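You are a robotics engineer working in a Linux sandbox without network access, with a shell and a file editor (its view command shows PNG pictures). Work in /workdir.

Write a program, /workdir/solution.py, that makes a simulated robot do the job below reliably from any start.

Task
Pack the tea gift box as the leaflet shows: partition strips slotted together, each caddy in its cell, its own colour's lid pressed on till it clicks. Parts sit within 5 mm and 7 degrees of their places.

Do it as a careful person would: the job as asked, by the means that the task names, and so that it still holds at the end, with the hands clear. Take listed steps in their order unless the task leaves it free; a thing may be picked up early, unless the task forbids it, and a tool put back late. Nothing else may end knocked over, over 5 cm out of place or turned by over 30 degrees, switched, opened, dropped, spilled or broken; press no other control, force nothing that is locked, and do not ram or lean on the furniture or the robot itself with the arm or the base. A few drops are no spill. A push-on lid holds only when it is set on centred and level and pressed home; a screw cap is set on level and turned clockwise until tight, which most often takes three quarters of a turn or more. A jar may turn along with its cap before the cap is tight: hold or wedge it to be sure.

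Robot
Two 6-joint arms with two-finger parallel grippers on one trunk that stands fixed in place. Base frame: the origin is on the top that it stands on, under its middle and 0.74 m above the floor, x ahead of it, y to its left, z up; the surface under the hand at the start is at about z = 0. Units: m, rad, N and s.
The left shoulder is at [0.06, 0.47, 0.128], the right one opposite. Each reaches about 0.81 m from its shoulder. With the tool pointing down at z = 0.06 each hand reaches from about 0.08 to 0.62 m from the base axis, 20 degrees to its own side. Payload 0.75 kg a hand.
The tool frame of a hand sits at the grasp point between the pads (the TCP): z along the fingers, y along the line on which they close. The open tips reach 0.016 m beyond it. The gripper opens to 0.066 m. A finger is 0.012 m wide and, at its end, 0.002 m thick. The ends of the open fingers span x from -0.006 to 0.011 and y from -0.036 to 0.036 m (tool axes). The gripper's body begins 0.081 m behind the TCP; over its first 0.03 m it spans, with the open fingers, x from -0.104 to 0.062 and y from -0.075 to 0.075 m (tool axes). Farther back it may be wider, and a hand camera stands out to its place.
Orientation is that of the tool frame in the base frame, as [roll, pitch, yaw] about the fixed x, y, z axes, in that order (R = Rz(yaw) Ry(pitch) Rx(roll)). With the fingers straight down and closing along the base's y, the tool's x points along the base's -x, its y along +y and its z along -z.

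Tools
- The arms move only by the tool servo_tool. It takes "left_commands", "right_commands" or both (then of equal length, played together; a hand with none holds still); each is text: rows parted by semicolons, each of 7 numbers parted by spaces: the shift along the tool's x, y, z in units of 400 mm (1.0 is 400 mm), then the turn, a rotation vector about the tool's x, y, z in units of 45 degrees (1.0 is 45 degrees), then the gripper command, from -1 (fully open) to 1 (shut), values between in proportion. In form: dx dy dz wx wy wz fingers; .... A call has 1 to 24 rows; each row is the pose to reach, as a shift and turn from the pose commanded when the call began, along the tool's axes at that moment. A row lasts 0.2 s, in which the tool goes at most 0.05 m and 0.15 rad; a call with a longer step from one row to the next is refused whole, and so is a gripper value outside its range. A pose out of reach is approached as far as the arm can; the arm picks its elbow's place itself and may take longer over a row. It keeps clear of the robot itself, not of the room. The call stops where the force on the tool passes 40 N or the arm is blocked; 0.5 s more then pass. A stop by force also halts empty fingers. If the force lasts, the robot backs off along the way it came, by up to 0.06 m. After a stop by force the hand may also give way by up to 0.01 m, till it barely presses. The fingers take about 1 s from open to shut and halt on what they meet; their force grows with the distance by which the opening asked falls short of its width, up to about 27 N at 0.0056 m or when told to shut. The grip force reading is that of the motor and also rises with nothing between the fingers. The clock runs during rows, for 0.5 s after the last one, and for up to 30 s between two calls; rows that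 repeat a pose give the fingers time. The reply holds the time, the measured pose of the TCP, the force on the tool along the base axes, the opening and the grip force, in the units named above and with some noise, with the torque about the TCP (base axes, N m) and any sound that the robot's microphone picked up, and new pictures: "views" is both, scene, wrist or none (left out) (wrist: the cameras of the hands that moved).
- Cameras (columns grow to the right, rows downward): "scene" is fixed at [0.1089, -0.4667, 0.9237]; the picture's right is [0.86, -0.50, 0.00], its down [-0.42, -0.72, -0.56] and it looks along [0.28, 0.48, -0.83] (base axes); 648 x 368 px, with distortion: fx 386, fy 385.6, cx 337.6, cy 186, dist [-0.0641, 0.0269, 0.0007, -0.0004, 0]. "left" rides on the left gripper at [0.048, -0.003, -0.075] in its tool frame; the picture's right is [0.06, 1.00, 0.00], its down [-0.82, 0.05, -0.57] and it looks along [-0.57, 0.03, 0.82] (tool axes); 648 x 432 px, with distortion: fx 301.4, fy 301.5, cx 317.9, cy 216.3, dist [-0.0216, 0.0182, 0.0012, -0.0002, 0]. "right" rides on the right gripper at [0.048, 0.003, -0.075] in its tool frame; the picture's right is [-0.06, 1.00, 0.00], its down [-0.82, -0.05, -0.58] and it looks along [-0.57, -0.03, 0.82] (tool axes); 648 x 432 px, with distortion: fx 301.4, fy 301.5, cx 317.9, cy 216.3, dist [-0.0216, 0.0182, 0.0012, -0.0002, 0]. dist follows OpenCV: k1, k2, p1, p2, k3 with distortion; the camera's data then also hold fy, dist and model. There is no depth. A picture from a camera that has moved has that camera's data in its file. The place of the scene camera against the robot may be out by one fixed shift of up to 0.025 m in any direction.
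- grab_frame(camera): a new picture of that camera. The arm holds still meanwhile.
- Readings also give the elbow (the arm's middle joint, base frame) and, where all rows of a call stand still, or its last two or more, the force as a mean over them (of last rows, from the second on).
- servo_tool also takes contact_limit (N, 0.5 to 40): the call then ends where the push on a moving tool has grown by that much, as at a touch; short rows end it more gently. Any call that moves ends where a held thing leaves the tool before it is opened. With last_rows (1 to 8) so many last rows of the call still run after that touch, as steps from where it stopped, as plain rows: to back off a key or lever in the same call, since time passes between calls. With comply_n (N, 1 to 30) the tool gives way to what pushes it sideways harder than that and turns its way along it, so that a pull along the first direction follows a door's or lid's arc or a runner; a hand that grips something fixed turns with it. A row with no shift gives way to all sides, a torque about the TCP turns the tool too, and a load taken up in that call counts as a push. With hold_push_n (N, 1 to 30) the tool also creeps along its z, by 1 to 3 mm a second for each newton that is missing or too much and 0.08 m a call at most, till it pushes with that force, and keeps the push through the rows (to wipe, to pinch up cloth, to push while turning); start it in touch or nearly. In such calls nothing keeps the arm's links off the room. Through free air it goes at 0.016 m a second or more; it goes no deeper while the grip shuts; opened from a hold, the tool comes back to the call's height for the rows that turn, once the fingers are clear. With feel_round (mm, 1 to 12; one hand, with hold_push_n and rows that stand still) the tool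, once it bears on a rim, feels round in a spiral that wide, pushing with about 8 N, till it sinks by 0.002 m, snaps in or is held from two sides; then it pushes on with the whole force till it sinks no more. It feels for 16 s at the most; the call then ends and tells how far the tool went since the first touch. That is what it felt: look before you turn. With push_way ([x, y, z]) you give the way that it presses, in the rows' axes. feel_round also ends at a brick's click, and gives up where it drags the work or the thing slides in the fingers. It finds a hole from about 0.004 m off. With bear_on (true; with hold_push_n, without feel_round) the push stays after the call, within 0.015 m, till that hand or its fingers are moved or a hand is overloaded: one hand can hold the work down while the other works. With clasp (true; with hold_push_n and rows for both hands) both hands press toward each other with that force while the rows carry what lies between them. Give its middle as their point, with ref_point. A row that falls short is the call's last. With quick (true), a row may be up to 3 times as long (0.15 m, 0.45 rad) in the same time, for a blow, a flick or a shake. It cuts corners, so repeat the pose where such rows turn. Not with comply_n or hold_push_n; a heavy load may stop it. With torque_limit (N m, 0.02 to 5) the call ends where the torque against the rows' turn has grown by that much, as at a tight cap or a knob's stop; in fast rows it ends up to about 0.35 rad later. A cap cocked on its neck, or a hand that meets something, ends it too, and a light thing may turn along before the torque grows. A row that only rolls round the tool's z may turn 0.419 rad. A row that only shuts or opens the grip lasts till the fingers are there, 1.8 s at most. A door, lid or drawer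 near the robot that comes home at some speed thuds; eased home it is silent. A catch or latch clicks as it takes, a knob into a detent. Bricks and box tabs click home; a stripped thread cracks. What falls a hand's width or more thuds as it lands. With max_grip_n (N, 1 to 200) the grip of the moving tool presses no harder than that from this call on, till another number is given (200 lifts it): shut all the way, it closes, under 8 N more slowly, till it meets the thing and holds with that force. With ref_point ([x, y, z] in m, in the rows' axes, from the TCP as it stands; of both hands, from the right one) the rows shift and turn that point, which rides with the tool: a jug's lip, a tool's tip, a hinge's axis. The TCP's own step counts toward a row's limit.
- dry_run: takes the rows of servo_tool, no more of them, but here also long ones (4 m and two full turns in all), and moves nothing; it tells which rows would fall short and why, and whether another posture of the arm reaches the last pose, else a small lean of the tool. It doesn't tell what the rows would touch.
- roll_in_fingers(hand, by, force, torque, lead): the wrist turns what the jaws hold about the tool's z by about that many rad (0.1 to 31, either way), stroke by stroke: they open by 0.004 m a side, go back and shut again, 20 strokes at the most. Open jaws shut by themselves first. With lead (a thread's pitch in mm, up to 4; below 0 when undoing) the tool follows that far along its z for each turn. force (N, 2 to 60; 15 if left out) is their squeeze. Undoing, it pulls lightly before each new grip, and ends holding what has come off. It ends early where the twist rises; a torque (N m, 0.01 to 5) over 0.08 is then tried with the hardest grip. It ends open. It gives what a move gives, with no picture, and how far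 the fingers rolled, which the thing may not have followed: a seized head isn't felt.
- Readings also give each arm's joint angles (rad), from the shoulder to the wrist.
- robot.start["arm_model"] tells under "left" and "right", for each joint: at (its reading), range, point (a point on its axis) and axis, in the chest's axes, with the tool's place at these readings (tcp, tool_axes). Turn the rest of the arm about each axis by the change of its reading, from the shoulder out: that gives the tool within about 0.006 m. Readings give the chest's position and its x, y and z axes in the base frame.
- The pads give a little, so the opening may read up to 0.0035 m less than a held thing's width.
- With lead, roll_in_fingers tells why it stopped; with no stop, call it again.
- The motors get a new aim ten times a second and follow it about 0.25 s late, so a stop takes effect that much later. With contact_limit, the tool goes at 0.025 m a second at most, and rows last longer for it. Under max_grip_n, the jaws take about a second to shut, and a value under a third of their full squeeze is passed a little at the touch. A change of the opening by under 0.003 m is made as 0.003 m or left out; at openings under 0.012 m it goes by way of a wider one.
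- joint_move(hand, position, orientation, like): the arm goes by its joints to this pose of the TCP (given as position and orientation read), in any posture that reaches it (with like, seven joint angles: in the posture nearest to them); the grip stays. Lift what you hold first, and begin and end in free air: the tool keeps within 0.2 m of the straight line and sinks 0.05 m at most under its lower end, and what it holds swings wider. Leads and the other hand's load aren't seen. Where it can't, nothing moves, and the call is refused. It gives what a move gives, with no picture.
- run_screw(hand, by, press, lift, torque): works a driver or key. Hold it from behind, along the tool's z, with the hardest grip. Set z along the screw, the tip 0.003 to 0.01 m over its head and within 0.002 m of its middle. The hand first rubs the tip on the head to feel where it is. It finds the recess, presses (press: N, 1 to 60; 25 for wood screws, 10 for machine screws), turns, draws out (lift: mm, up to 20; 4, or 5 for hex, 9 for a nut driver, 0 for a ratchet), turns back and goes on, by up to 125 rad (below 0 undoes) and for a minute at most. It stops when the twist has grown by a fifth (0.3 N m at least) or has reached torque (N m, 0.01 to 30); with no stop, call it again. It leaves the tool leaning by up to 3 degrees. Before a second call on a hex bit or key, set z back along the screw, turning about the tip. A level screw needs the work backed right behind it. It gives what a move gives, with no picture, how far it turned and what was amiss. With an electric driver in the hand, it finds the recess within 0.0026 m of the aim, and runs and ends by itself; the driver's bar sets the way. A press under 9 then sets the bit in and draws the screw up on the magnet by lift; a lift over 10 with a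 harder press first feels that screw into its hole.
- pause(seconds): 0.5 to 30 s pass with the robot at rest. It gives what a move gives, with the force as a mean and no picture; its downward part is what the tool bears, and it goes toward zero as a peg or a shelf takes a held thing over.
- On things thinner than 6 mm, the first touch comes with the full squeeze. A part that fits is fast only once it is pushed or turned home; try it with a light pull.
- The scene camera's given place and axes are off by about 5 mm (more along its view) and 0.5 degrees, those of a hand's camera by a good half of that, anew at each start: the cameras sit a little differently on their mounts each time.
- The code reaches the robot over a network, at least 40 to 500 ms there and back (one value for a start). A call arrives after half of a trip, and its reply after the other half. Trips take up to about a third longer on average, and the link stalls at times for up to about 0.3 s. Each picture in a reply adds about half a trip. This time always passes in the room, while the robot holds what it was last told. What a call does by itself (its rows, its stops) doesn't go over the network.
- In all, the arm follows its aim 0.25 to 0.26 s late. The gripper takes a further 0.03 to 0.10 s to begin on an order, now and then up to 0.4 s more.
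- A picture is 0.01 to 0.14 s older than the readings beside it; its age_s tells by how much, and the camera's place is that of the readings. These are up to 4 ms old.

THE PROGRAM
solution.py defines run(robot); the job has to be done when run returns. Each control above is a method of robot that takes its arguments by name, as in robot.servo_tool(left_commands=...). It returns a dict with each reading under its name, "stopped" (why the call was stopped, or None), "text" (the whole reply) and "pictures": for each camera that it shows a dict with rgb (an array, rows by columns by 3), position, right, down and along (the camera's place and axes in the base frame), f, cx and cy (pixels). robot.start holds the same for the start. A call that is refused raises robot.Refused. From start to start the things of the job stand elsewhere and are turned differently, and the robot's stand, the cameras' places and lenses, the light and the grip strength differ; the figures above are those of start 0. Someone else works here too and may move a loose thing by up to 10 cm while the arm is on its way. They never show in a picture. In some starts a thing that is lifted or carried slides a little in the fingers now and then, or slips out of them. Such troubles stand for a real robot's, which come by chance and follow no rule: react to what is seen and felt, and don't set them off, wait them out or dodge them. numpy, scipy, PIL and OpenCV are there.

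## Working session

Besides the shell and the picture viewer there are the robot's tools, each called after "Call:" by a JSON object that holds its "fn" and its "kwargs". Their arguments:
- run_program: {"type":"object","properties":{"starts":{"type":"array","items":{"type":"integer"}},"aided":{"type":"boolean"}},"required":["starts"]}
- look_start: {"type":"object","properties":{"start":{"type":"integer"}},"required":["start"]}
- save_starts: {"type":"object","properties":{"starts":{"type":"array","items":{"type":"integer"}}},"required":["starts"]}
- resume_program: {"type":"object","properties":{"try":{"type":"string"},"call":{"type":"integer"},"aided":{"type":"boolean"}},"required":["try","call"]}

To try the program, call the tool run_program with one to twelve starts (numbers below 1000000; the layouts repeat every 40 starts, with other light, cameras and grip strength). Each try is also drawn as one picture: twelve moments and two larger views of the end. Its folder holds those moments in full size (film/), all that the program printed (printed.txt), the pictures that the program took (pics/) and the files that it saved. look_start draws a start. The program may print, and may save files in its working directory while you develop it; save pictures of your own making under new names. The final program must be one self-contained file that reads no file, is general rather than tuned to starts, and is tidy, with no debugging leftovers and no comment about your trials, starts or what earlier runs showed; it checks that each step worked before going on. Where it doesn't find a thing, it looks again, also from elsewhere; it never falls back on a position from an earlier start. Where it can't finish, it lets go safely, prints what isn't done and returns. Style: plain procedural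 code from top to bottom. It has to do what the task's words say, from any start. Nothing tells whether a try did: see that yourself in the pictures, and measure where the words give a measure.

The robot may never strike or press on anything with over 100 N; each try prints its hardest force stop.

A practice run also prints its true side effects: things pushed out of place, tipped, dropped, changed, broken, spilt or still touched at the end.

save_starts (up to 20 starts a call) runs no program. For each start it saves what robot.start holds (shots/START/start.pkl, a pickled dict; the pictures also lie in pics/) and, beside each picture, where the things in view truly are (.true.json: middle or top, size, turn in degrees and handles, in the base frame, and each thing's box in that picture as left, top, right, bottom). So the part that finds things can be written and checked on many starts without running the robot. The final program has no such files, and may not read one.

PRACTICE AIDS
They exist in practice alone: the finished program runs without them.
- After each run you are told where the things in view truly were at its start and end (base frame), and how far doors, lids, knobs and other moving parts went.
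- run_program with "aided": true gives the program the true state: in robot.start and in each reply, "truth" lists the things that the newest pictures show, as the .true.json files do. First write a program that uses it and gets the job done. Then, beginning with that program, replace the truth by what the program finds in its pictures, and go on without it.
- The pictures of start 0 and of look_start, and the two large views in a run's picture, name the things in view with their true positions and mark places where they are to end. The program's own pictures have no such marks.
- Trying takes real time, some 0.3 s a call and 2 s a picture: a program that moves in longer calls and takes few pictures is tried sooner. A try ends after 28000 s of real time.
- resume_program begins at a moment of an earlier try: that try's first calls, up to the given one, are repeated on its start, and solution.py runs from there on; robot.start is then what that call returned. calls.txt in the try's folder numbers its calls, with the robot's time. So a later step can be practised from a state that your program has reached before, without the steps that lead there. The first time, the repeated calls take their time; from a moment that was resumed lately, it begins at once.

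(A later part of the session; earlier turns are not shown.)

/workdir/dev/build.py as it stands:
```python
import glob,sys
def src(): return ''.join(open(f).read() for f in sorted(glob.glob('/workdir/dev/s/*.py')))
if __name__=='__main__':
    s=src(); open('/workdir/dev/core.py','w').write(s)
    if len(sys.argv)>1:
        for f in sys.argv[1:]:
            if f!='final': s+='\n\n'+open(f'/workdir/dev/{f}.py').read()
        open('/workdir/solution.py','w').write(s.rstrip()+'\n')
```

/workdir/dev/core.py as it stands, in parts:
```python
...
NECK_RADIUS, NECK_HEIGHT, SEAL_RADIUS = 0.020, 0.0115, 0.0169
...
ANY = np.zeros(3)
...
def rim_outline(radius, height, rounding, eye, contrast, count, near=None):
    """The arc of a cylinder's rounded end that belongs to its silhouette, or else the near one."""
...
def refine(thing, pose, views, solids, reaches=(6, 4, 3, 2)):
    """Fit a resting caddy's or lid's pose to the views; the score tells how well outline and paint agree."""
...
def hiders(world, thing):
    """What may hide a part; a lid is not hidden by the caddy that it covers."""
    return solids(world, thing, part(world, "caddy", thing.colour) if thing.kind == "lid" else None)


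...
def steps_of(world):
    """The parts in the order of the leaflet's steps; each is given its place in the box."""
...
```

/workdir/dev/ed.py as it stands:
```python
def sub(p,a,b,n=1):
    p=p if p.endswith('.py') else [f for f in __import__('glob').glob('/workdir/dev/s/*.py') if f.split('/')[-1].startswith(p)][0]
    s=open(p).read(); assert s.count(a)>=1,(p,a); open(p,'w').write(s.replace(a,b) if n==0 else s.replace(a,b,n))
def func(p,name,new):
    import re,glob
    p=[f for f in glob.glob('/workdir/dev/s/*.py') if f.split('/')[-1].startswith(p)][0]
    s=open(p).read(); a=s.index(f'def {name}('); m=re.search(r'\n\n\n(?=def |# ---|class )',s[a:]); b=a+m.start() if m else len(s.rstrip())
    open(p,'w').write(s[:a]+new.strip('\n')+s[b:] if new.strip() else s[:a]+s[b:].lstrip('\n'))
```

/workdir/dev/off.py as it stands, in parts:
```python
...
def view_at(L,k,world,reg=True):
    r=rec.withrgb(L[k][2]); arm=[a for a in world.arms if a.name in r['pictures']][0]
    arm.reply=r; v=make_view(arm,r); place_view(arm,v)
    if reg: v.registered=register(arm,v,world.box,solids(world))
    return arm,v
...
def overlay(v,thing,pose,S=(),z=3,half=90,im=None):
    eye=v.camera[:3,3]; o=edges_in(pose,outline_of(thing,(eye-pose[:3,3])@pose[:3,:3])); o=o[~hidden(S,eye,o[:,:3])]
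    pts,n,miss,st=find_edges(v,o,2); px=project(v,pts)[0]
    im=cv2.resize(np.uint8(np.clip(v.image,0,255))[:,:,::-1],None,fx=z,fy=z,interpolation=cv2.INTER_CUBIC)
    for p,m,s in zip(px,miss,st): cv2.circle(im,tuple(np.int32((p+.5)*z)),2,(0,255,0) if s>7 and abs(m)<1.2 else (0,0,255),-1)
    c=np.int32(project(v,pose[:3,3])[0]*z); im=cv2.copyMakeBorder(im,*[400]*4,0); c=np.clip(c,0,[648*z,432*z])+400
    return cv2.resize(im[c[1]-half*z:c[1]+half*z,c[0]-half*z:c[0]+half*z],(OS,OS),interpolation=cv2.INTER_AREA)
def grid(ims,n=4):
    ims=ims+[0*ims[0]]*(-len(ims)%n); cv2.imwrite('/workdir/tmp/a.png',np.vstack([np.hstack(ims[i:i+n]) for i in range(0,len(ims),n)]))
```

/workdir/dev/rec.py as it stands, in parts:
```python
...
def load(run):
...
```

```bash
cd /workdir/dev; cat s/70_plan.py
```

```text
# ---------------------------------------------------------------- planning

def stand_pose(arm, stand):
    x, y, z, heading, lean = stand
    return pointing(np.array([x, arm.side * y, z]) - SHOULDER[arm.name] + arm.errors[13:16], arm.side * heading * DEG, lean * DEG)


def solids(world, *without):
    """All that may hide something or be in the way, but for the table and the mat."""
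    things = [thing for thing in world.things if thing.pose is not None and not any(thing is other for other in without)]
    return world.fixed + box_walls(world.box) + [solid_of(thing) for thing in things]


def loose_parts(world):
    return [thing for thing in world.things if thing.pose is not None and not thing.done and not is_strip(thing)]


def hiders(world, thing):
    """What may hide a part; a lid is not hidden by the caddy that it covers."""
    return solids(world, thing, part(world, "caddy", thing.colour) if thing.kind == "lid" else None)


def hand_points(width):
    """Points on the outside of the fingers, of the gripper's body and of its camera."""
    back, across, outer, side = np.meshgrid(np.array([0, 6, 13, 21, 30, 40, 51, 63, 80]) * MM, [-1, 0, 1], [0, 1], [-1, 1])
    taper = np.minimum(back, 0.063)
    fingers = np.stack([PAD[0] + across * (0.0052 + (0.17 + 0.17 * outer) * taper),
                        side * (width / 2 + outer * (0.0025 + 0.42 * taper)), TIP - back], -1)
    body = np.stack(np.meshgrid(np.linspace(-0.106, 0.064, 7), np.linspace(-0.077, 0.077, 6), [-0.078, -0.14]), -1)
    return np.r_[fingers.reshape(-1, 3), body.reshape(-1, 3), [[0.067, y, -0.062] for y in (-0.022, 0, 0.022)]]


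def part_points(thing):
    """Points on the rims of a part, in its own frame."""
    a, b, c = HALF[thing.kind]
    if is_strip(thing):
        return np.stack(np.meshgrid([-a, a], np.linspace(-b, b, 9), [-c, c]), -1).reshape(-1, 3)
    return np.concatenate([arc(a, height, np.arange(12) * np.pi / 6, ANY)[:, :3] for height in (-c, c)])


def clearance(poses, points, obstacles):
    """How far points that ride with the poses stay from the obstacles, the mat and the table (up to 30 mm)."""
    points = apply(poses, points)
    nearest = np.minimum(points[..., 2] - np.where(off_mat(points)[0] < 0.003, MAT_TOP, 0), 0.03)
    for pose, half, is_round in obstacles:
        reach = np.abs(pose[:3, :3]) @ half + 0.03
        near = np.all(np.abs(points - pose[:3, 3]) < reach, axis=-1)
        nearest[near] = np.minimum(nearest[near], distance_to([(pose, half, is_round)], points[near]))
    return nearest.min(-1)


def grasps_of(thing):
    """Tool poses in a part's frame, by way of holding and by heading; the part looks the same from each heading."""
    lean, ahead, above = np.transpose(GRASPS[thing.kind])
    ways = pointing(np.c_[ahead, 0 * ahead, above] * MM, 0.0, lean * DEG) @ frame(-PAD)
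    headings = np.array([-90, 90]) if is_strip(thing) else np.arange(24) * 15
    return frame(turn=about(2, headings * DEG)) @ ways[:, None]


def headroom(thing, pose):
    """How far a part at this pose has to rise to be carried over the others."""
    return max(CARRY_HEIGHT - apply(pose, part_points(thing))[:, 2].min(), 0.025)


def viewpoint(tool, lift):
    """A tool pose raised, and drawn back as far as it leans, so that its camera still sees what it points at."""
    return shifted(tool, lift * (Z + np.maximum(-tool[..., 2, :1], 0) * unit(tool[..., :3, 0] * [1, 1, 0])))


def grasp_costs(arm, thing, pose, obstacles, needed):
    """How awkward each grasp of a part at this pose is for an arm; inf where it leaves less room than is needed."""
    tools = pose @ grasps_of(thing)
    tilt, roll = np.arccos(np.clip(-tools[..., 2, 2], -1, 1)), np.arcsin(np.abs(tools[..., 2, 1]).clip(0, 1))
    cost = (tilt / 0.6) ** 2 + (roll / 0.15) ** 2 + (norm((tools - pose)[..., :2, 3], axis=-1) / 0.03) ** 2
    for snag in arm.snags:
        cost += 6 * np.exp(-norm(gap(snag, tools) / np.repeat([0.03, 0.4], 3), axis=-1) ** 2)
    possible = (tilt < (32 if in_box(pose[:3, 3]) else 72) * DEG) & (roll < 32 * DEG)
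    stops = np.stack([tools, viewpoint(tools, VIEW_HEIGHT), raised(tools, headroom(thing, pose))])
    possible[possible] = in_reach(arm, stops[:, possible]).all(0)
    q = joints_for(arm, stops[:, possible])
    strain = 10 * np.maximum(0.75 - q[..., 2], 0) ** 2 + 10 * np.maximum(0.6 - q[..., 4], 0) ** 2 \
        + (q[..., 3] / 2.5) ** 2 + (q[..., 5] / 2.8) ** 4 + 25 * np.maximum(1 - body_room(q) / 0.03, 0) ** 2
    room = clearance(raised(stops[:2, possible], 3 * MM), hand_points(SPREAD_FINGERS[thing.kind]), obstacles).min(0)
    cost[possible] += np.where(room > needed, strain.max(0) + 12 * np.maximum(1 - room / 0.008, 0) ** 2, np.inf)
    return np.where(possible, cost, np.inf)


def stages_for(world, thing):
    """Free places where a part can be set down to be taken anew; a lying caddy may also be laid there."""
    x, y = np.meshgrid(np.arange(-0.25, 0.1, 0.05), np.arange(-0.35, 0.36, 0.05))
    spots = np.stack([x, y, 0 * x], -1).reshape(-1, 3)
    spots = spots[(distance_to(solids(world, thing), spots + 0.01 * Z) > 0.042) & (np.abs(off_mat(spots)[0]) > 0.028)]
    radius, _, half = HALF[thing.kind]
    stages = [frame(spots + (ground(spots) + half)[:, None] * Z)]
    if thing.pose[2, 2] < 0.5 and thing.kind == "caddy":
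        roomy = spots[np.argsort(norm(spots - thing.pose[:3, 3], axis=1) - 3 * np.minimum(
            distance_to(solids(world, thing), spots), np.abs(off_mat(spots)[0]) + 0.04))[:5]]
        stages += [with_axis(roomy + (ground(roomy) + radius)[:, None] * Z, heading, 90 * DEG)
                   for heading in np.arange(8) * 45 * DEG]
    return np.concatenate(stages)


def plan_move(world, thing, goal, needed=2 * MM):
    """The first move on a part's easiest way to the goal: the arm, its grasp and the part's next pose; or None."""
    obstacles, grasps = solids(world, thing), grasps_of(thing)

    def costs_at(poses):
        return np.array([[grasp_costs(arm, thing, pose, obstacles, needed) for arm in world.arms] for pose in poses])

    poses = np.array([thing.pose, goal])
    costs = costs_at(poses)
    for _ in range(24 * np.isfinite(costs[0]).any()):
        if len(poses) == 2 and costs.min(-1).sum(0).min() > 8 and not is_strip(thing):
            stages = stages_for(world, thing)
            poses, costs = np.r_[poses, stages], np.r_[costs, costs_at(stages)]
        easiest = costs.min(-1).reshape(len(poses), -1)
        distance = norm(poses[:, None, :3, 3] - poses[None, :, :3, 3], axis=-1)
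        moves = easiest[:, None] + easiest[None] + 5 + 5 * distance[..., None]
        onward = np.where(np.arange(len(poses)) == 1, 0, np.inf)
        for _ in range(3):
            onward = np.minimum(onward, (moves.min(-1) + onward).min(1))
        total = moves[0] + onward[:, None]
        if not np.isfinite(total.min()):
            break
        stop, hand, way = np.unravel_index(np.argmin(total), costs.shape[:3])
        arm, (first, last) = world.arms[hand], np.argmin(costs[[0, stop], hand, way], axis=-1)
        grasp, leaving = grasps[way, first], poses[stop] @ grasps[way, last]
        lifted = raised(thing.pose @ grasp, headroom(thing, thing.pose))
        if not plan_route(world, arm, stand_pose(arm, REST_STAND), viewpoint(thing.pose @ grasp, VIEW_HEIGHT)):
            costs[0, hand, way, first] = np.inf
        elif not plan_route(world, arm, lifted, raised(leaving, headroom(thing, poses[stop])), thing, inv(grasp)):
            costs[stop, hand, way, last] = np.inf
            costs[0, hand, way] += 1
        else:
            return Record(thing=thing, arm=arm, grasp=grasp, stop=leaving @ inv(grasp))
    return None


def plan_clearing(world, thing):
    """A move that takes the nearest loose neighbour out of a part's way; or None."""
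    def distance(pose, other):
        return norm((pose - other)[:2, 3])

    for other in sorted(loose_parts(world), key=lambda other: distance(other.pose, thing.pose)):
        if other is not thing and distance(other.pose, thing.pose) < 0.1:
            stages = [stage for stage in stages_for(world, other) if stage[2, 2] > 0.5 and distance(stage, thing.pose) > 0.12]
            stages.sort(key=lambda stage: distance(stage, other.pose) - 2 * distance_to(solids(world, other), stage[:3, 3]))
            for stage in stages[:3]:
                plan = plan_move(world, other, stage)
                if plan:
                    return plan
    return None


def routes_between(arm, start, goal):
    """Ways from one tool pose to another, as lists of poses: straight, higher up, drawn back, or joint by joint."""
    yield [goal]
    top = max(start[2, 3], goal[2, 3])
    lifted = [[raised(pose, top + lift - pose[2, 3]) for pose in (start, goal)] for lift in (0, 0.03, 0.06, 0.12)]
    for ends in lifted[:3]:
        yield ends + [goal]
    straight = between(arm, start, goal, 0.01)
    for lift in (0, 0.04):
        for back in (0.05, 0.1, 0.2, -0.05):
            yield [shifted(straight[len(straight) // 2], np.array([-back, 0, lift])), goal]
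    for ends in [[start, goal]] + lifted:
        yield list(true_pose(arm.errors, np.linspace(*joints_for(arm, np.array(ends)), 12))) + [goal]


def plan_route(world, arm, start, goal, load=None, grip=None):
    """Poses that lead the hand and its load to a goal, in reach and as clear of everything as may be."""
    points = hand_points(2 * HALF[load.kind][0] if load else FULL_OPENING)
    if load:
        points = np.r_[points, apply(grip, part_points(load))]
    best = (-0.008, None)
    for route in routes_between(arm, start, goal):
        poses = np.concatenate([start[None]] + [between(arm, a, b, 0.012) for a, b in zip([start] + route, route)])
        q = joints_for(arm, poses)
        if in_reach(arm, poses[3:]).all() and np.abs(np.diff(q, axis=0)).max() < 0.2:
            room = np.minimum(clearance(poses, points, solids(world, load)), body_room(q) - 0.01)
            gain = 0.0005 * np.arange(len(room))
            margin = (room - np.minimum(0.015, np.minimum(room[0] + gain, room[-1] + gain[::-1]))).min()
            best = max(best, (margin, route), key=lambda found: found[0])
            if margin > -MM:
                break
    return best[1]
```

```bash
cd /workdir/dev; cat s/80_work.py s/90_main.py
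```

```text
# ---------------------------------------------------------------- looking

def newest_view(arm):
    if arm.name not in (arm.reply.get("pictures") or {}):
        take(arm, arm.robot.grab_frame(camera=arm.name))
    return make_view(arm, arm.reply)


def lose(thing):
    """Mark a part as one that has to be searched for."""
    thing.pose, thing.last_seen = None, thing.pose


def look(world, arm):
    """Take in the hand's newest picture: where its load sits in the fingers, and where the hand really is."""
    view = newest_view(arm)
    place_view(arm, view)
    if arm.held:
        find_grip(arm, view)
    view.registered = register(arm, view, world.box, solids(world, arm.held))
    arm.bias = gap(view.camera @ inv(arm.mount), true_pose(arm.errors, view.q))
    if view.registered and norm(view.camera[:2, 3] - world.box[:2, 3]) < 0.2:
        track_box(world, view, solids(world, arm.held))
    return view


def track_box(world, view, hiders):
    """The box stands loose on the mat: follow it, and with it what it holds."""
    fit = align([view], box_outline, world.box, loosely([MM, MM, 0.01 * MM], [1e-4, 1e-4, 0.4 * DEG]), (5, 3, 2), hiders)
    note("box", fit.count, fit.share, gap(fit.pose, np.eye(4))[[0, 1, 5]] / [MM, MM, DEG])
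    if fit.count > 30 and fit.share > 0.5:
        for thing in world.things:
            if thing.pose is not None and in_box(thing.pose[:3, 3]):
                thing.pose = fit.pose @ inv(world.box) @ thing.pose
        world.box = fit.pose


def find_grip(arm, view):
    """Fit the held part's pose in the tool frame, and mask the part out of the view."""
    thing, grip, pads = arm.held, arm.grip, frame(PAD)
    own = Record(**{**vars(view), "camera": arm.mount})
    if not is_strip(thing):
        steady, slid = (align([own], partial(seen_from, inv(pads) @ grip, partial(outline_of, thing)), pads,
                              loosely([shift, 0.3 * MM, shift], [0.4 * DEG, turn, 0.4 * DEG]), reaches)
                        for shift, turn, reaches in ((0.5 * MM, 0.6 * DEG, (6, 4, 3, 2)), (3 * MM, 5 * DEG, (24, 16, 11, 7, 4, 3, 2))))
        arm.grip = (slid if slid.share > steady.share + 0.12 else steady).pose @ inv(pads) @ grip
        note("grip", steady.count, steady.share, slid.share, gap(arm.grip, grip) / [MM, MM, MM, DEG, DEG, DEG], gap(slid.pose, pads) / [MM, MM, MM, DEG, DEG, DEG])
    points = apply(arm.grip, part_points(thing))
    pixels, depth = project(own, points)
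    mask = np.zeros(view.free.shape, np.uint8)
    cv2.fillConvexPoly(mask, cv2.convexHull(np.int32(pixels[depth > 0.02])), 1)
    view.free = view.free & (cv2.dilate(mask, np.ones((13, 13), np.uint8)) == 0)


def calibrate(world, arm):
    """Take an arm's pictures of the whole table and learn its errors from them. Gives the views."""
    views = []
    for stand in BOX_STANDS + TABLE_STANDS:
        move(arm, stand_pose(arm, stand), step=0.04, look=True)
        views.append(newest_view(arm))
        reset_command(arm)
    move(arm, stand_pose(arm, REST_STAND))
    find_mount(arm, views[:len(BOX_STANDS)])
    for first in views:
        place_view(arm, first)
        box = find_box(first)
        if box is not None:
            break
    else:
        raise Hopeless("the box was not found")
    centre_on(arm, box)
    for view in [first] + views + views:
        register(arm, view, world.box, solids(world))
    if len(arm.sightings) < 4:
        raise Hopeless(f"the {arm.name} hand could not tell where it is")
    balance(arm, views)
    note("calibrated", arm.name, len(arm.sightings))
    return views


def survey(world):
    """Calibrate both arms, read the leaflet and find all parts; those not found are searched for later."""
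    for arm in world.arms:
        reset_command(arm)
        move(arm, stand_pose(arm, REST_STAND))
    views = [view for arm in world.arms for view in calibrate(world, arm)]
    world.layout, sure, leaflet = read_leaflet(views)
    for arm, stand in product(world.arms, LEAFLET_STANDS):
        if sure < 0.3:
            travel(world, arm, stand_pose(arm, stand), look=True)
            views.append(look(world, arm))
            world.layout, sure, leaflet = read_leaflet(views)
    note("leaflet", sure, "".join(colour[:3] for colour in world.layout), leaflet[0][1, 3])
    if sure < 0.1:
        raise Hopeless("the leaflet could not be read")
    left, right = (arm.errors[13:16] * [1, 1, 0] for arm in world.arms)
    world.fixed += [leaflet, (frame(left), ARM_BASE, True), (frame(right), ARM_BASE, True),
                    (frame((left + right) / 2 - SHOULDER["left"][0] * X), POST, True)]
    for thing in filter(is_strip, world.things):
        fit = measure_strip(thing, thing.pose, views, solids(world, thing))
        note(thing.kind, fit.score, gap(fit.pose, thing.pose) / [MM, MM, MM, DEG, DEG, DEG])
        thing.pose = fit.pose
    locate([thing for thing in world.things if thing.pose is None], views, solids(world))
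    note("found", [(t.kind[0] + t.colour, round(float(t.score), 2) if t.pose is not None else None) for t in world.things[4:]])


def review(world, things, views):
    """Bring resting parts' poses up to date where the views show them; a part that has gone gets None."""
    for thing in things:
        fit = refine(thing, thing.pose, views, hiders(world, thing), (9, 6, 4, 3, 2))
        if fit.score > 0.4 and norm(gap(fit.pose, thing.pose)[:3]) > 3 * MM:
            note("moved", thing.kind, thing.colour, fit.score, gap(fit.pose, thing.pose) / [MM, MM, MM, DEG, DEG, DEG])
            thing.pose = fit.pose
        elif fit.score < 0.15 and fit.count > 45 and paint_match(thing, thing.pose[None], views, hiders(world, thing))[1] > 0.7:
            note("gone", thing.kind, thing.colour, fit.score, fit.count)
            lose(thing)


def search_for(world, thing):
    """Look for a part, first where it was last seen, then around there, then over the whole table."""
    views, spot = [], thing.last_seen[:3, 3]
    for arm in sorted(world.arms, key=lambda arm: norm(arm.errors[13:16] - spot)):
        spread_fingers(arm, FULL_OPENING)
        stands = [stand_pose(arm, stand) for stand in BOX_STANDS + TABLE_STANDS]
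        stands.sort(key=lambda pose: norm((pose[:3, 3] + pose[:3, 2] * pose[2, 3] - spot)[:2]))
        for count, stand in enumerate(stands, 1):
            travel(world, arm, stand, look=True)
            views.append(look(world, arm))
            if is_strip(thing):
                fit = measure_strip(thing, thing.last_seen, views, solids(world))
                found = count > 3 and fit.score > 0.3
            else:
                fit = refine_either_way(thing, thing.last_seen, views, hiders(world, thing), (9, 6, 4, 3, 2))
                found = count > 1 and fit.score > 0.55
            if found:
                thing.pose = fit.pose
                return
            if count in (4, 8, len(stands)):
                review(world, loose_parts(world), views)
                missing = [other for other in world.things if other.pose is None and not is_strip(other)]
                locate(missing, views, solids(world))
                note("search", [(t.kind, t.colour, (float(t.score), t.pose[:3, 3] / MM, t.pose[:3, 2]) if t.pose is not None else None) for t in missing])
                if thing.pose is not None and (thing.score > 0.5 or len(views) == 2 * len(stands)):
                    return
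                thing.pose = None
    raise Trouble(f"the {thing.colour} {thing.kind} was not found")


# ---------------------------------------------------------------- handling

def go(world, arm, goal, look=False):
    """Take an arm through free air to a pose, if need be by way of its place of rest."""
    reset_command(arm)
    start, rest, load = true_pose(arm.errors, arm.aim), stand_pose(arm, REST_STAND), (arm.held, arm.grip)
    route = plan_route(world, arm, start, goal, *load)
    if route is None:
        halves = [plan_route(world, arm, *ends, *load) for ends in ((start, rest), (rest, goal))]
        if None in halves:
            raise Trouble("the way is not free")
        route = halves[0] + halves[1]
    if not move(arm, *route, step=0.025 if arm.held else 0.035, look=look):
        raise Trouble("the arm was stopped on its way")


def travel(world, arm, goal, look=False):
    """Take an arm to a pose, after parking the other one."""
    for other in world.arms:
        rest = stand_pose(other, REST_STAND)
        if other is not arm and norm(gap(rest, tool_pose(other))[:3]) > 0.02:
            go(world, other, rest)
    go(world, arm, goal, look)


def aimed(arm, pose):
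    """The pose to ask for, given how far the hand was last seen to be from where it was thought to be."""
    return nudged(pose, -arm.bias)


def sight(world, arm, thing):
    """Look at a resting part and bring its pose up to date. Gives the view."""
    view = look(world, arm)
    if is_strip(thing):
        fit = find_cut_face(thing, thing.pose, view)
    else:
        fit = refine(thing, thing.pose, [view], hiders(world, thing), (14, 9, 6, 4, 3, 2))
        if thing.kind == "caddy" and fit.pose[2, 2] > 0.5 and neck_match(fit.pose, [view], hiders(world, thing)) < 0.2:
            fit.score = fit.share = 0.0
        if thing.kind == "caddy": note("neck", neck_match(fit.pose, [view], hiders(world, thing)), fit.pose[2, 2])
    note("sight", view.registered, arm.bias[:3] / MM, fit.count, fit.share, fit.score, gap(fit.pose, thing.pose) / [MM, MM, MM, DEG, DEG, DEG])
    if fit.score > 0.2 or (fit.share > 0.55 and fit.count > 25):
        thing.pose = fit.pose
    elif not thing.done:
        lose(thing)
        raise Trouble("it is not where it was")
    if covers(world, thing):
        part(world, "caddy", thing.colour).pose[:2, 3] = thing.pose[:2, 3]
    return view


def covers(world, thing):
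    """Whether this is a lid that sits on its caddy."""
    return thing.kind == "lid" and apart(thing.pose, raised(part(world, "caddy", thing.colour).pose, LID_SEAT)) < 0.009


def centred(thing, grip):
    """A part's pose in the tool frame once the pads have drawn it to their middle and squared it up."""
    axis = grip[:3, 0 if is_strip(thing) else 2]
    wanted = Y * np.sign(axis[1]) if is_strip(thing) else unit(axis * [1, 0, 1])
    return nudged(grip, np.r_[-grip[1, 3] * Y, np.cross(axis, wanted)])


def pick(world, arm, thing, grasp, wary):
    """Take a part and lift it."""
    planned = thing.pose
    spread_fingers(arm, SPREAD_FINGERS[thing.kind] if is_strip(thing) else FULL_OPENING)
    travel(world, arm, viewpoint(thing.pose @ grasp, VIEW_HEIGHT), look=True)
    view = sight(world, arm, thing)
    near = [other for other in loose_parts(world) if other is not thing and norm(gap(other.pose, planned)[:3]) < 0.11]
    review(world, near if wary else [], [view])
    if any(other.pose is None for other in near) or apart(thing.pose, planned) > 0.007:
        raise Trouble("something has been moved")
    spread_fingers(arm, SPREAD_FINGERS[thing.kind])
    entry = apply(thing.pose, part_points(thing))[:, 2].max() - (thing.pose @ grasp @ frame(TIP * Z))[2, 3]
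    move(arm, aimed(arm, raised(thing.pose @ grasp, entry + 0.014)), step=0.02, look=True)
    sight(world, arm, thing)
    if apart(thing.pose, planned) > 0.009:
        raise Trouble("it has been moved")
    if descend(arm, aimed(arm, thing.pose @ grasp), entry) > 4 * MM:
        raise Trouble("the fingers met something")
    set_fingers(arm, 0)
    note("width", opening(arm), arm.reply[arm.name + "_gripper_force"])
    if abs(opening(arm) + MM - 2 * HALF[thing.kind][0]) > min(4 * MM, HALF[thing.kind][0]):
        raise Trouble("the fingers missed it")
    arm.held, arm.grip = thing, centred(thing, inv(nudged(tool_pose(arm), arm.bias)) @ thing.pose)
    note("GRIP", arm.name, thing.kind, thing.colour, list(np.round(arm.grip.ravel(), 5).tolist()))
    rise(arm, headroom(thing, thing.pose), 0.012)


def seat_of(world, thing):
    """The pose at which a part belongs; a loose lid belongs on its caddy, wherever in its cell that stands."""
    seat = world.box @ thing.place
    if thing.kind == "lid" and not thing.clicked:
        seat[:2, 3] = part(world, "caddy", thing.colour).pose[:2, 3]
    return seat


def set_down(world, arm, goal):
    """Set the held part down on the table."""
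    travel(world, arm, raised(goal @ inv(arm.grip), headroom(arm.held, goal)))
    entry = 0.012 if is_strip(arm.held) else 0.0
    move(arm, aimed(arm, raised(goal, entry + 0.014) @ inv(arm.grip)), step=0.015, look=True)
    look(world, arm)
    descend(arm, aimed(arm, goal @ inv(arm.grip)), entry)
    let_go(arm, goal)


def insert(world, arm, goal):
    """Put the held part into its seat, turned as at this goal, and look how it sits."""
    thing, entry = arm.held, ENTRY[arm.held.kind]
    spin, arm.heard = frame(turn=(inv(seat_of(world, thing)) @ goal)[:3, :3]), ""
    travel(world, arm, raised(goal @ inv(arm.grip), headroom(thing, goal)))
    for aside in np.array([[0, 0, 0], [0, 0, 0], [1, 1, 0], [-1, -1, 0], [1, -1, 0], [-1, 1, 0]]) * MM:
        move(arm, aimed(arm, raised(goal, entry + 0.014) @ inv(arm.grip)), step=0.015, look=True)
        view = look(world, arm)
        note("put", view.registered, arm.bias / [MM, MM, MM, DEG, DEG, DEG])
        goal = seat_of(world, thing) @ spin
        short = descend(arm, aimed(arm, shifted(goal, aside) @ inv(arm.grip)), entry)
        if short < max(entry / 4, 4 * MM) or "snap" in arm.heard:
            break
        note("JAM", short / MM)
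        rise(arm, entry + 0.020 - short)
        reset_command(arm)
    else:
        raise Trouble("it does not go in")
    let_go(arm, goal)
    thing.clicked |= "snap" in arm.heard
    spread_fingers(arm, FULL_OPENING)
    move(arm, viewpoint(goal @ inv(arm.grip), VIEW_HEIGHT), step=0.02, look=True)
    sight(world, arm, thing)


def press(world, arm, lid):
    """Bear down on a lid with the fingertips, ever harder till it clicks."""
    turn = tool_pose(arm)[:3, :3]
    touch = aimed(arm, frame(lid.pose[:3, 3] + HALF["lid"][2] * Z - turn @ [0.006, 0, TIP], turn))
    spread_fingers(arm, 0.014)
    move(arm, raised(touch, 0.016), step=0.02)
    descend(arm, touch, 0.0)
    lever = gap(forward(arm.aim + 1e-5 * np.eye(6)), forward(arm.aim))[:, 2] / 1e-5
    for load in range(8, 52, 4):
        leads = -np.array([[load - 2], [load]]) * lever / STIFFNESS + arm.way * friction(arm.aim)
        free = play(arm, np.tile(arm.aim, (2, 1)), leads)
        slid = gap(touch, tool_pose(arm))
        note("press", load, push(arm), slid / [MM, MM, MM, DEG, DEG, DEG], arm.heard)
        if not free or "snap" in arm.heard or push(arm) > 33 or norm(slid[:3]) > 0.008:
            break
        arm.aim = joints_for(arm, shifted(true_pose(arm.errors, arm.aim), slid[:3] * [0.5, 0.5, 0]))
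    if free:
        play(arm, np.tile(arm.aim, (4, 1)), -np.linspace(load, 0, 5)[1:, None] * lever / STIFFNESS)
    lid.clicked = "snap" in arm.heard
    rise(arm, 0.025)
    spread_fingers(arm, FULL_OPENING)
    reset_command(arm)
    move(arm, viewpoint(touch, VIEW_HEIGHT - 0.012), step=0.02, look=True)
    sight(world, arm, lid)


def let_go(arm, pose):
    """Leave the held part at this pose: open the fingers a little and draw them up."""
    thing, arm.held = arm.held, None
    thing.pose = pose
    set_fingers(arm, 2 * HALF[thing.kind][0] + 0.011)
    rise(arm, 0.03, 0.008)
    reset_command(arm)


def clear_hands(world):
    """After trouble: take a part that is still held back to where it came from, and lift the hands clear."""
    for arm in world.arms:
        thing = arm.held
        if thing:
            rise(arm, headroom(thing, tool_pose(arm) @ arm.grip))
            set_down(world, arm, thing.pose)
            lose(thing)
        if tool_pose(arm)[2, 3] < 0.12:
            set_fingers(arm, max(opening(arm), 0.012) + 0.008)
            rise(arm, 0.13 - tool_pose(arm)[2, 3])


def finished(world, thing):
    """Whether a part sits in its place, and a lid has clicked."""
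    return apart(seat_of(world, thing), thing.pose) < 0.0045 and (thing.clicked or thing.kind != "lid")


def carry(world, plan, wary):
    """Make one move of a part: into its seat, or to a free place on the table."""
    thing, arm, grasp, stop = plan.thing, plan.arm, plan.grasp, plan.stop
    note("plan", thing.kind, thing.colour, arm.name, describe(thing.pose @ grasp), describe(stop @ grasp))
    arm.snags.append(thing.pose @ grasp)
    if in_box(stop[:3, 3]) and thing.kind == "lid" and not covers(world, thing):
        spread_fingers(arm, FULL_OPENING)
        travel(world, arm, viewpoint(stop @ grasp, VIEW_HEIGHT), look=True)
        sight(world, arm, part(world, "caddy", thing.colour))
    pick(world, arm, thing, grasp, wary)
    arm.snags[-1] = stop @ grasp
    if not in_box(stop[:3, 3]):
        set_down(world, arm, stop)
    else:
        insert(world, arm, stop)
        if covers(world, thing) and not thing.clicked:
            press(world, arm, thing)
        if not finished(world, thing):
            raise Trouble("it does not sit right")
    arm.snags.pop()


def bring(world, thing):
    """Bring a part to its place, and try again after trouble. Gives up after too many tries."""
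    troubles = 0
    for arm in world.arms:
        arm.snags = []
    for _ in range(14):
        try:
            if troubles:
                clear_hands(world)
            for other in world.things:
                if other.pose is None and (other is thing or other.searches < 2):
                    other.searches += 1
                    search_for(world, other)
            thing.done = finished(world, thing)
            if thing.done or troubles > 5:
                return
            seat = seat_of(world, thing)
            plan = plan_move(world, thing, seat) or plan_clearing(world, thing) or plan_move(world, thing, seat, -3 * MM)
            if plan is None:
                lose(thing)
                raise Trouble("no hand can take it there")
            carry(world, plan, wary=troubles == 0)
        except (Trouble, world.arms[0].robot.Refused) as trouble:
            print(f"{thing.colour} {thing.kind}: {trouble}")
            note("TROUBLE", trouble)
            troubles += 1
            if thing.pose is None and thing.searches > 4:
                return


# ---------------------------------------------------------------- the job

def make_world(robot):
    strips = [(kind, "card", frame([x, 0, MAT_TOP + HALF[kind][2]])) for kind in HOLDERS for x in HOLDERS[kind]]
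    rounds = [(kind, colour, None) for kind in ("caddy", "lid") for colour in PAINT]
    things = [Record(kind=kind, colour=colour, pose=pose, last_seen=np.eye(4), searches=0, clicked=False, done=False)
              for kind, colour, pose in strips + rounds]
    return Record(arms=[make_arm(robot, name) for name in SHOULDER], things=things, fixed=holder_blocks(), box=np.eye(4))


def part(world, kind, colour):
    return next(thing for thing in world.things if (thing.kind, thing.colour) == (kind, colour))


def steps_of(world):
    """The parts in the order of the leaflet's steps; each is given its place in the box."""
    height = FLOOR + HALF["long strip"][2]
    places = [frame(height * Z)] + [frame([0, y * PITCH, height], about(2, 90 * DEG)) for y in (0, 1, -1)]
    steps = [thing for thing in world.things if is_strip(thing)]
    for x, colours in ((PITCH / 2, world.layout[:4]), (-PITCH / 2, world.layout[4:])):
        for kind, above in (("caddy", 0), ("lid", LID_SEAT)):
            steps += [part(world, kind, colour) for colour in colours]
            places += [frame([x, (1.5 - k) * PITCH, FLOOR + HALF["caddy"][2] + above]) for k in range(4)]
    for thing, place in zip(steps, places):
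        thing.place = place
    return steps


def can_begin(world, thing, earlier):
    """A step needs all strips before it, and a lid needs its caddy."""
    return all(other.done for other in earlier if is_strip(other) or other.colour == thing.colour)


def withdraw(world):
    """Put down whatever is held and park both hands."""
    for arm in world.arms:
        try:
            clear_hands(world)
            go(world, arm, stand_pose(arm, REST_STAND))
        except (Trouble, arm.robot.Refused) as trouble:
            print(f"The {arm.name} hand could not be parked: {trouble}")
            if arm.held:
                descend(arm, raised(tool_pose(arm), -tool_pose(arm)[2, 3]), 0.0)
                let_go(arm, None)


def run(robot):
    world = make_world(robot)
    try:
        survey(world)
        steps = steps_of(world)
        for count, thing in enumerate(steps):
            if can_begin(world, thing, steps[:count]):
                bring(world, thing)
    except (Trouble, Hopeless, robot.Refused) as trouble:
        print(f"Cannot go on: {trouble}")
    withdraw(world)
    undone = [f"{thing.colour} {thing.kind}" for thing in world.things if not thing.done]
    print("Not done: " + ", ".join(undone) if undone else "The box is packed.")
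```

```bash
cd /workdir/dev; cat t_sg.py; cat t_loc.py; cat e2.py; cat st.py; ls /workdir; ls /workdir/tries 2>/dev/null | tail -30
```

```text
# single-view sights of caddies and lids against truth: old and new
from off import *
import core_old,re
core_old.note=lambda *a:None
rng=np.random.default_rng(0); R={}
for d in sorted(glob.glob('/workdir/runs/026_start*'))[int(sys.argv[1])::2]:
    if d.endswith('17'): continue
    L=rec.load(d); log=open(d+'/log.txt').read().split('\n')
    T=L[0][2]['truth']; o=np.array([t for t in T if 'long' in t['name']][0]['centre'])-[0.097,0,0.031]
    w=None
    for l in log:
        m=re.match(r'\[(\d+)\] (\w+) ?(.*)',l)
        if not m: continue
        k,word,rest=int(m[1]),m[2],m[3]
        if word=='STEP': w,_=pickle.load(open(d+f'/w{int(rest.split()[0]):02d}.pkl','rb')); t=steps_of(w)[int(rest.split()[0])]; first=True; cur=[t.pose,t.pose]
        if word=='GRIP': first=False
        if word=='neck' and first and t.kind=='caddy' and t.pose is not None:
            tt=[x for x in L[k][2]['truth'] if x['name']=='tea caddy' and norm(np.array(x['centre'])-o-t.pose[:3,3])<.012]
            if not tt: continue
            arm,v=view_at(L,k,w); e=[]
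            for i,mod in enumerate((core_old,core)):
                f=mod.refine(t,cur[i],[v],hiders(w,t),(14,9,6,4,3,2)); cur[i]=f.pose
                e+=[norm(f.pose[:3,3]-np.array(tt[0]['centre'])+o)/MM,abs(np.degrees(np.arccos(min(1,f.pose[2,2])))-tt[0].get('tilt',0)),f.share]
            R.setdefault(t.colour,[]).append(e)
            if max(e[0],e[3])>2.5 or max(e[1],e[4])>4: print(d[-7:],k,t.colour,tt[0].get('tilt'),np.array(e))
for c in R: print(c,len(R[c]),np.mean(R[c],0))
from off import *
import time
for d in sorted(sum((glob.glob(f'/workdir/runs/{a}') for a in sys.argv[1:]),[])):
    run=d.split('/')[-1]
    w,n=pickle.load(open(d+'/w00.pkl','rb')); L=rec.load(d)
    V=[view_at(L,k,w)[1] for k in range(1,n+1) if L[k][2].get('pictures')]
    T={}
    for k in range(n+1):
        for t in L[k][2].get('truth') or []: T[(t['name'],tuple(np.round(t['centre'],2)))]=t
    T=list(T.values())
    off=np.array([t for t in T if 'long' in t['name']][0]['centre'])-[0.097,0,0.031]
    th=w.things[4:]
    for t in th: t.pose=None
    t0=time.time(); locate(th,V,solids(w)); out=[f'{time.time()-t0:.0f}s']
    for t in th:
        if t.pose is None: out.append(f'{t.kind[0]}{t.colour[:3]} NONE'); continue
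        c=[x for x in T if x['name']==('tea caddy' if t.kind=='caddy' else f'{t.colour} caddy lid')]
        if not c: out.append(f'{t.kind[0]}{t.colour[:3]} ?{t.score:.2f}'); continue
        tt=min(c,key=lambda x:norm(np.array(x['centre'])-off-t.pose[:3,3])); e=norm(np.array(tt['centre'])-off-t.pose[:3,3])/MM
        tilt=np.degrees(np.arccos(t.pose[2,2]))
        if e>3.5 or abs(tilt-tt.get('tilt',0))>7 or t.score<.55 or tilt>45: out.append(f"{t.kind[0]}{t.colour[:3]} s{t.score:.2f} e{e:.0f} t{tilt:.0f}/{tt.get('tilt',0)}"+(f" h{np.degrees(np.arctan2(t.pose[1,2],t.pose[0,2])):.0f}" if tilt>45 else ''))
    print(run,' | '.join(out),flush=True)
from ed import *
sub('60','''        circle = (np.arange(2 * count) + 0.5) * np.pi / count + 0 * eye[..., :1]
''','''        circle = (np.arange(2 * count) + 0.5) * np.pi / count + 0 * eye[..., :1]
''')
sub('60','''                 (arc(SEAL_RADIUS, half, circle, tint), facing > 0.25)]''','''                 (rim_outline(NECK_RADIUS, shoulder, 0.0, eye, ANY, count, near=True), beside & (facing > 0.5)),
                 (arc(SEAL_RADIUS, half, circle, tint), facing > 0.25)]''')
func('60','refine','''def levelled(thing, pose):
    """The nearest pose in which a round thing stands or lies level; outside the box it rests on the ground."""
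    radius, _, half = HALF[thing.kind]
    standing, axis, place = abs(pose[2, 2]) > 0.7, pose[:3, 2], pose[:3, 3]
    sink = 0.0 if in_box(place) else ground(place) + (half if standing else radius) - place[2]
    return nudged(pose, np.r_[sink * Z, np.cross(axis, unit(axis * (Z if standing else X + Y)))])


def refine(thing, pose, views, solids, reaches=(6, 4, 3, 2)):
    """Fit a resting caddy's or lid's pose to the views; the score tells how well outline and paint agree."""
    views, astride = near_to(pose, views), -0.002 < off_mat(pose[:3, 3])[0] < 0.038
    prior = loosely([0.01, 0.01, 0.003 if astride else 0.0005], [0.12 if astride else 0.01] * 2 + [0.2])
    fit = align(views, partial(outline_of, thing), pose if astride else levelled(thing, pose), prior, reaches, solids)
    paint = paint_match(thing, fit.pose[None], views, solids)[0][0]
    fit.score = fit.share * fit.count / (fit.count + 15) * min(1, 0.2 + 1.3 * paint)
    return fit
''')
sub('60','fit.score *= min(1, 0.4 + 1.5 * max(necks))','fit.score *= np.interp(max(necks), [0, 0.4, 1], [0.4, 1, 1.4])')
sub('60','(115 - light) / 50','(135 - light) / 65')
import sys,glob,re
for d in sorted(glob.glob(f'/workdir/runs/{sys.argv[1]}_start*'),key=lambda d:int(d.split('start')[-1])):
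    try: T=open(d+'/log.txt').read().split('\n')
    except Exception: continue
    ev=[];cur=''
    for l in T:
        m=re.match(r'\[(\d+)\] (\w+) ?(.*)',l)
        if not m: continue
        k,w,rest=m.groups()
        if w=='STEP': p=rest.split(); cur=p[0]+':'+(p[1][0]+p[2][:3])
        elif w=='TROUBLE': ev.append(f'{cur}@{k} {rest[:28]}')
        elif w=='JAM': ev.append(f'{cur}@{k} J{float(rest):.0f}')
        elif w=='STOP': ev.append(f'{cur}@{k} STOP'+(' left' if 'left the' in rest else ' force' if 'force' in rest else ' reach' if 'reach' in rest else rest[:50]))
        elif w in('moved','gone','SLID','FIX','CRASH'): ev.append(f'{cur}@{k} {w} {rest[:14]}')
        elif w=='DONE': ev.append(f'DONE {k} {rest}')
    ev=[e for i,e in enumerate(ev) if not i or re.sub(r'@\d+','',e)!=re.sub(r'@\d+','',ev[i-1])]
    print(d.split('/')[-1],'|',' | '.join(ev), '' if ev and ev[-1].startswith('DONE') else '| LAST '+cur)
dev
pics
runs
shots
solution.py
start0
tmp
```

```bash
cd /workdir/dev; cp -r s s_v27; python - <<'E'
from ed import *
sub('60','''                 (rim_outline(NECK_RADIUS, shoulder, 0.0, eye, ANY, count, near=True), beside & (facing > 0.5)),
''','')
E
python build.py; (python t_sg.py 0 > /workdir/tmp/sg0.txt 2>&1 &  python t_sg.py 1 > /workdir/tmp/sg1.txt 2>&1; wait); cat /workdir/tmp/sg0.txt /workdir/tmp/sg1.txt
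```

```text
start16 539 black 0 [6.54 9.97 0.93 0.27 0.12 0.7 ]
start16 540 black 0 [ 7.22 10.    0.64  0.41  0.04  0.83]
start16 541 black 0 [7.28 9.79 0.49 0.34 0.02 0.81]
start21 499 black 0 [2.79 4.63 0.79 2.79 4.63 0.79]
start21 500 black 0 [6.81 9.5  0.74 6.81 9.5  0.74]
start21 503 black 0 [ 8.24 14.27  0.83  8.24 14.27  0.83]
start21 504 black 0 [ 8.49 13.06  0.65  8.49 13.06  0.65]
start23 539 black 13 [4.44 6.29 0.79 4.44 6.29 0.79]
start23 540 black 13 [5.74 7.2  0.7  5.74 7.2  0.7 ]
red 12 [0.48 0.43 0.98 0.43 0.24 0.99]
orange 12 [0.52 0.23 0.94 0.39 0.24 0.94]
yellow 12 [0.72 0.33 0.92 0.66 0.21 0.92]
green 12 [0.67 0.16 0.84 0.65 0.17 0.84]
white 12 [0.57 0.26 1.   0.51 0.24 1.  ]
blue 12 [0.33 0.22 0.96 0.31 0.22 0.96]
purple 11 [0.63 0.18 0.9  0.51 0.15 0.9 ]
black 15 [4.15 5.75 0.77 2.73 3.77 0.78]
start15 492 black 12 [4.98 7.44 0.95 4.98 7.44 0.95]
start15 495 black 12 [4.12 4.06 0.83 4.12 4.06 0.83]
start15 496 black 12 [4.69 4.17 0.74 4.69 4.17 0.74]
start22 417 white 14 [6.22 3.74 0.69 6.22 3.74 0.69]
start24 529 black 0 [6.69 8.99 0.92 0.25 0.11 0.76]
start24 530 black 0 [ 8.01 11.57  0.58  0.28  0.08  0.83]
start26 450 black 14 [3.34 5.15 0.73 3.34 5.15 0.73]
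start26 451 black 14 [6.16 7.77 0.71 6.16 7.77 0.71]
red 10 [0.53 0.2  0.98 0.4  0.2  0.98]
orange 10 [0.97 0.26 0.89 0.92 0.25 0.89]
yellow 10 [0.56 0.43 0.94 0.51 0.24 0.94]
green 10 [0.51 0.27 0.9  0.44 0.27 0.9 ]
white 10 [1.14 0.67 0.95 1.09 0.65 0.95]
blue 10 [0.36 0.2  0.89 0.31 0.18 0.89]
purple 10 [0.45 0.4  0.91 0.46 0.27 0.91]
black 12 [3.68 4.46 0.79 2.33 2.54 0.79]
```

```bash
cd /workdir/dev; cat off.py; rm -rf s; cp -r s_v27 s; python build.py; grep -n "sight\|STEP" /workdir/runs/026_start21/log.txt | sed -n 20,70p
```

```text
import pickle,rec,sys,types,glob,numpy as np,cv2
import core; from core import *
core.note=lambda *a:None
OS=520
np.set_printoptions(linewidth=200,suppress=True,precision=2)
def world_at(run,step):
    d=glob.glob(f'/workdir/runs/{run}*')[0]
    return pickle.load(open(f'{d}/w{step:02d}.pkl','rb'))
def view_at(L,k,world,reg=True):
    r=rec.withrgb(L[k][2]); arm=[a for a in world.arms if a.name in r['pictures']][0]
    arm.reply=r; v=make_view(arm,r); place_view(arm,v)
    if reg: v.registered=register(arm,v,world.box,solids(world))
    return arm,v
def rectify(v,z,xr,yr,s=6000,pose=np.eye(4)):
    x,y=np.meshgrid(np.arange(xr[1],xr[0],-1/s),np.arange(yr[1],yr[0],-1/s),indexing='ij')
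    P=np.stack([x,y,0*x+z],-1)@pose[:3,:3].T+pose[:3,3]
    return np.uint8(np.clip(sample(v.image,project(v,P)[0]),0,255))[:,:,::-1].copy(),lambda a,b:(int((yr[1]-b)*s),int((xr[1]-a)*s))
def overlay(v,thing,pose,S=(),z=3,half=90,im=None):
    eye=v.camera[:3,3]; o=edges_in(pose,outline_of(thing,(eye-pose[:3,3])@pose[:3,:3])); o=o[~hidden(S,eye,o[:,:3])]
    pts,n,miss,st=find_edges(v,o,2); px=project(v,pts)[0]
    im=cv2.resize(np.uint8(np.clip(v.image,0,255))[:,:,::-1],None,fx=z,fy=z,interpolation=cv2.INTER_CUBIC)
    for p,m,s in zip(px,miss,st): cv2.circle(im,tuple(np.int32((p+.5)*z)),2,(0,255,0) if s>7 and abs(m)<1.2 else (0,0,255),-1)
    c=np.int32(project(v,pose[:3,3])[0]*z); im=cv2.copyMakeBorder(im,*[400]*4,0); c=np.clip(c,0,[648*z,432*z])+400
    return cv2.resize(im[c[1]-half*z:c[1]+half*z,c[0]-half*z:c[0]+half*z],(OS,OS),interpolation=cv2.INTER_AREA)
def grid(ims,n=4):
    ims=ims+[0*ims[0]]*(-len(ims)%n); cv2.imwrite('/workdir/tmp/a.png',np.vstack([np.hstack(ims[i:i+n]) for i in range(0,len(ims),n)]))
90:[147] sight True [-0.3  0.3  0.2] 80 0.713 0.6 [-0.2 -0.6 -0.  -0.1  0.  -0. ]
91:[147] STEP 5 caddy orange t 288 cpu 25.9
94:[149] sight True [-0.  -0.3 -0.2] 96 0.917 0.793 [-0.1 -0.3  0.5  0.4  0.   0. ]
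96:[150] sight True [ 0.1 -0.7 -0.3] 76 0.882 0.736 [-0.1 -0.3 -0.  -0.2  0.  -0. ]
108:[175] sight True [0.4 0.1 0.3] 62 0.806 0.649 [ 1.2 -0.7 -0.  -0.1 -0.  -0. ]
109:[175] STEP 6 caddy yellow t 332 cpu 26.8
112:[177] sight False [0. 0. 0.] 79 0.848 0.713 [ 0.5  0.2 -0.   0.   0.1 -0. ]
114:[178] sight True [-0.1 -0.1 -0.1] 67 0.821 0.522 [-1.   0.1 -0.3  0.1  0.1  0. ]
125:[205] sight True [ 0.   0.4 -0.1] 56 0.75 0.592 [-0.5  1.1 -0.1  0.   0.   0. ]
126:[205] STEP 7 caddy green t 378 cpu 27.7
129:[206] sight True [0.2 0.2 0. ] 96 0.844 0.73 [-0.3  0.2  0.1 -0.2  0.1 -0.3]
131:[207] sight True [ 0.1  0.3 -0.3] 96 0.833 0.606 [ 0.1  0.1 -0.  -0.  -0.1  0. ]
143:[228] sight True [ 0.1 -0.3 -0.3] 96 0.823 0.712 [ 0.1 -0.8  0.   0.1 -0.1  0. ]
146:[229] sight True [ 0.2 -0.  -0.3] 96 0.906 0.784 [ 0.1  0.1 -0.1  0.  -0.   0. ]
158:[252] sight True [ 0.2 -0.6 -0.3] 81 0.679 0.42 [ 0.7 -1.2 -0.3 -0.2 -0.2  0. ]
159:[252] STEP 8 lid red t 456 cpu 33.5
163:[253] sight True [ 0.   0.2 -0. ] 61 0.869 0.697 [ 0.2 -1.   0.  -0.  -0.   0. ]
164:[254] sight True [ 0.2 -0.  -0.3] 56 0.946 0.746 [-0.   0.1  0.2  0.  -0.1 -0. ]
165:[255] sight True [ 0.5 -0.6 -0.2] 56 0.982 0.775 [-0.1 -0.1  0.1 -0.1  0.  -0.1]
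176:[271] sight True [0.1 0.1 0.1] 56 0.661 0.521 [ 0.7 -0.8  0.2  0.  -0.  -0. ]
183:[290] sight True [ 0.2  0.3 -0. ] 56 0.679 0.535 [-0.8 -1.2 -0.1 -0.  -0.  -0. ]
184:[290] STEP 9 lid orange t 511 cpu 34.6
188:[291] sight True [0.4 0.5 0.1] 79 0.797 0.67 [ 0.2  0.1  0.1 -0.1 -0.  -0. ]
189:[292] sight True [0.2 0.1 0.3] 56 0.982 0.775 [ 0.1  0.3  0.3  0.  -0.   0. ]
190:[293] sight True [0.3 0.  0.4] 56 0.982 0.775 [-0.1  0.   0.1 -0.   0.  -0. ]
207:[321] sight True [-0.1  0.3 -0.2] 56 0.75 0.592 [-0.3  0.5  0.3  0.  -0.  -0. ]
216:[333] sight True [ 0.1  0.2 -0.3] 56 0.786 0.62 [-0.7 -0.8  0.   0.   0.   0. ]
217:[333] STEP 10 lid yellow t 572 cpu 35.9
221:[334] sight True [0.5 0.2 0. ] 80 0.825 0.695 [ 0.3 -1.5 -0.  -0.1 -0.1 -0. ]
222:[335] sight True [-0.2 -0.1  0. ] 56 0.946 0.746 [ 0.5 -0.4  0.1  0.  -0.  -0. ]
223:[336] sight True [ 0.1 -0.   0.1] 56 0.964 0.761 [-0.2  0.   0.1 -0.   0.   0. ]
234:[353] sight True [ 0.2  0.2 -0. ] 56 0.661 0.521 [ 0.3 -0.1  0.3  0.  -0.  -0. ]
235:[353] STEP 11 lid green t 605 cpu 36.8
239:[354] sight True [0.2 0.2 0.1] 96 0.708 0.613 [-0.7  0.5  0.  -0.2  0.1 -0.6]
240:[355] sight True [ 0.1 -0.   0.5] 56 0.875 0.69 [ 0.4 -0.  -0.  -0.  -0.1 -0. ]
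241:[356] sight True [-0.  -0.   0.5] 56 0.911 0.718 [-0.4  0.4  0.2 -0.  -0.1 -0. ]
252:[372] sight True [-0.1  0.  -0.4] 56 0.732 0.577 [ 0.8  1.3  0.2 -0.  -0.  -0. ]
253:[372] STEP 12 caddy white t 640 cpu 37.7
256:[374] sight True [-0.5  0.1 -0.1] 96 1 0.865 [-0.2  0.2  0.3 -0.1 -0.2 -0.1]
258:[375] sight True [ 0.2 -0.2  0.3] 96 1 0.865 [-0.1  0.   0.2  0.   0.  -0. ]
270:[399] sight True [ 0.1 -0.1 -0.1] 88 0.977 0.835 [-0.8 -0.7  0.1 -0.2 -0.3 -0. ]
271:[399] STEP 13 caddy blue t 682 cpu 38.6
274:[400] sight True [ 0.5 -0.2  0.1] 96 1 0.865 [-0.2 -0.1  0.2 -0.2 -0.1 -0.2]
276:[401] sight True [ 0.3 -0.1  0.4] 96 1 0.865 [0.  0.  0.2 0.  0.  0. ]
288:[419] sight True [ 0.  -0.3 -0.2] 96 0.812 0.703 [-0.4  0.5 -0.1  0.3 -0.2  0. ]
291:[420] sight True [ 0.3 -0.2 -0.1] 76 0.895 0.747 [ 0.  -0.1 -0.  -0.1  0.1 -0. ]
303:[444] sight True [-0.2  0.   0. ] 69 0.739 0.607 [-0.2 -0.4 -0.1 -0.   0.   0. ]
304:[444] STEP 14 caddy purple t 755 cpu 45.5
307:[446] sight True [0.  0.4 0.2] 96 1 0.865 [-0.2  0.1  0.1 -0.2  0.1 -0.4]
309:[447] sight True [0.1 0.  0.1] 96 1 0.865 [ 0.   0.2 -0.1 -0.   0.  -0.1]
321:[465] sight True [ 0.1 -0.2 -0.2] 96 0.698 0.604 [ 0.4  0.2 -0.1  0.2 -0.1  0. ]
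```

```bash
cd /workdir/dev; cat > t_arc.py <<'E'
from off import *
import re
d='/workdir/runs/026_start21'; L=rec.load(d); ims=[]
for step,k in ((5,149),(5,150),(7,206),(12,374),(13,400),(13,401),(14,446),(15,499)):
    w,_=pickle.load(open(d+f'/w{step:02d}.pkl','rb')); t=steps_of(w)[step]
    try: arm,v=view_at(L,k,w)
    except Exception as e: print(k,e); continue
    f=refine(t,t.pose,[v],hiders(w,t),(14,9,6,4,3,2)); print(k,t.colour,f.share,f.score)
    ims.append(overlay(v,t,f.pose,hiders(w,t),half=70))
grid(ims)
E
python t_arc.py
```

```text
149 orange 0.7416666666666667 0.6592592592592592
150 orange 0.72 0.6260869565217392
206 green 0.7083333333333334 0.6296296296296297
374 white 0.8 0.7111111111111111
400 blue 0.8 0.7111111111111111
401 blue 0.8833333333333333 0.7851851851851852
446 purple 0.8333333333333334 0.7407407407407407
499 black 0.6583333333333333 0.5851851851851851
```

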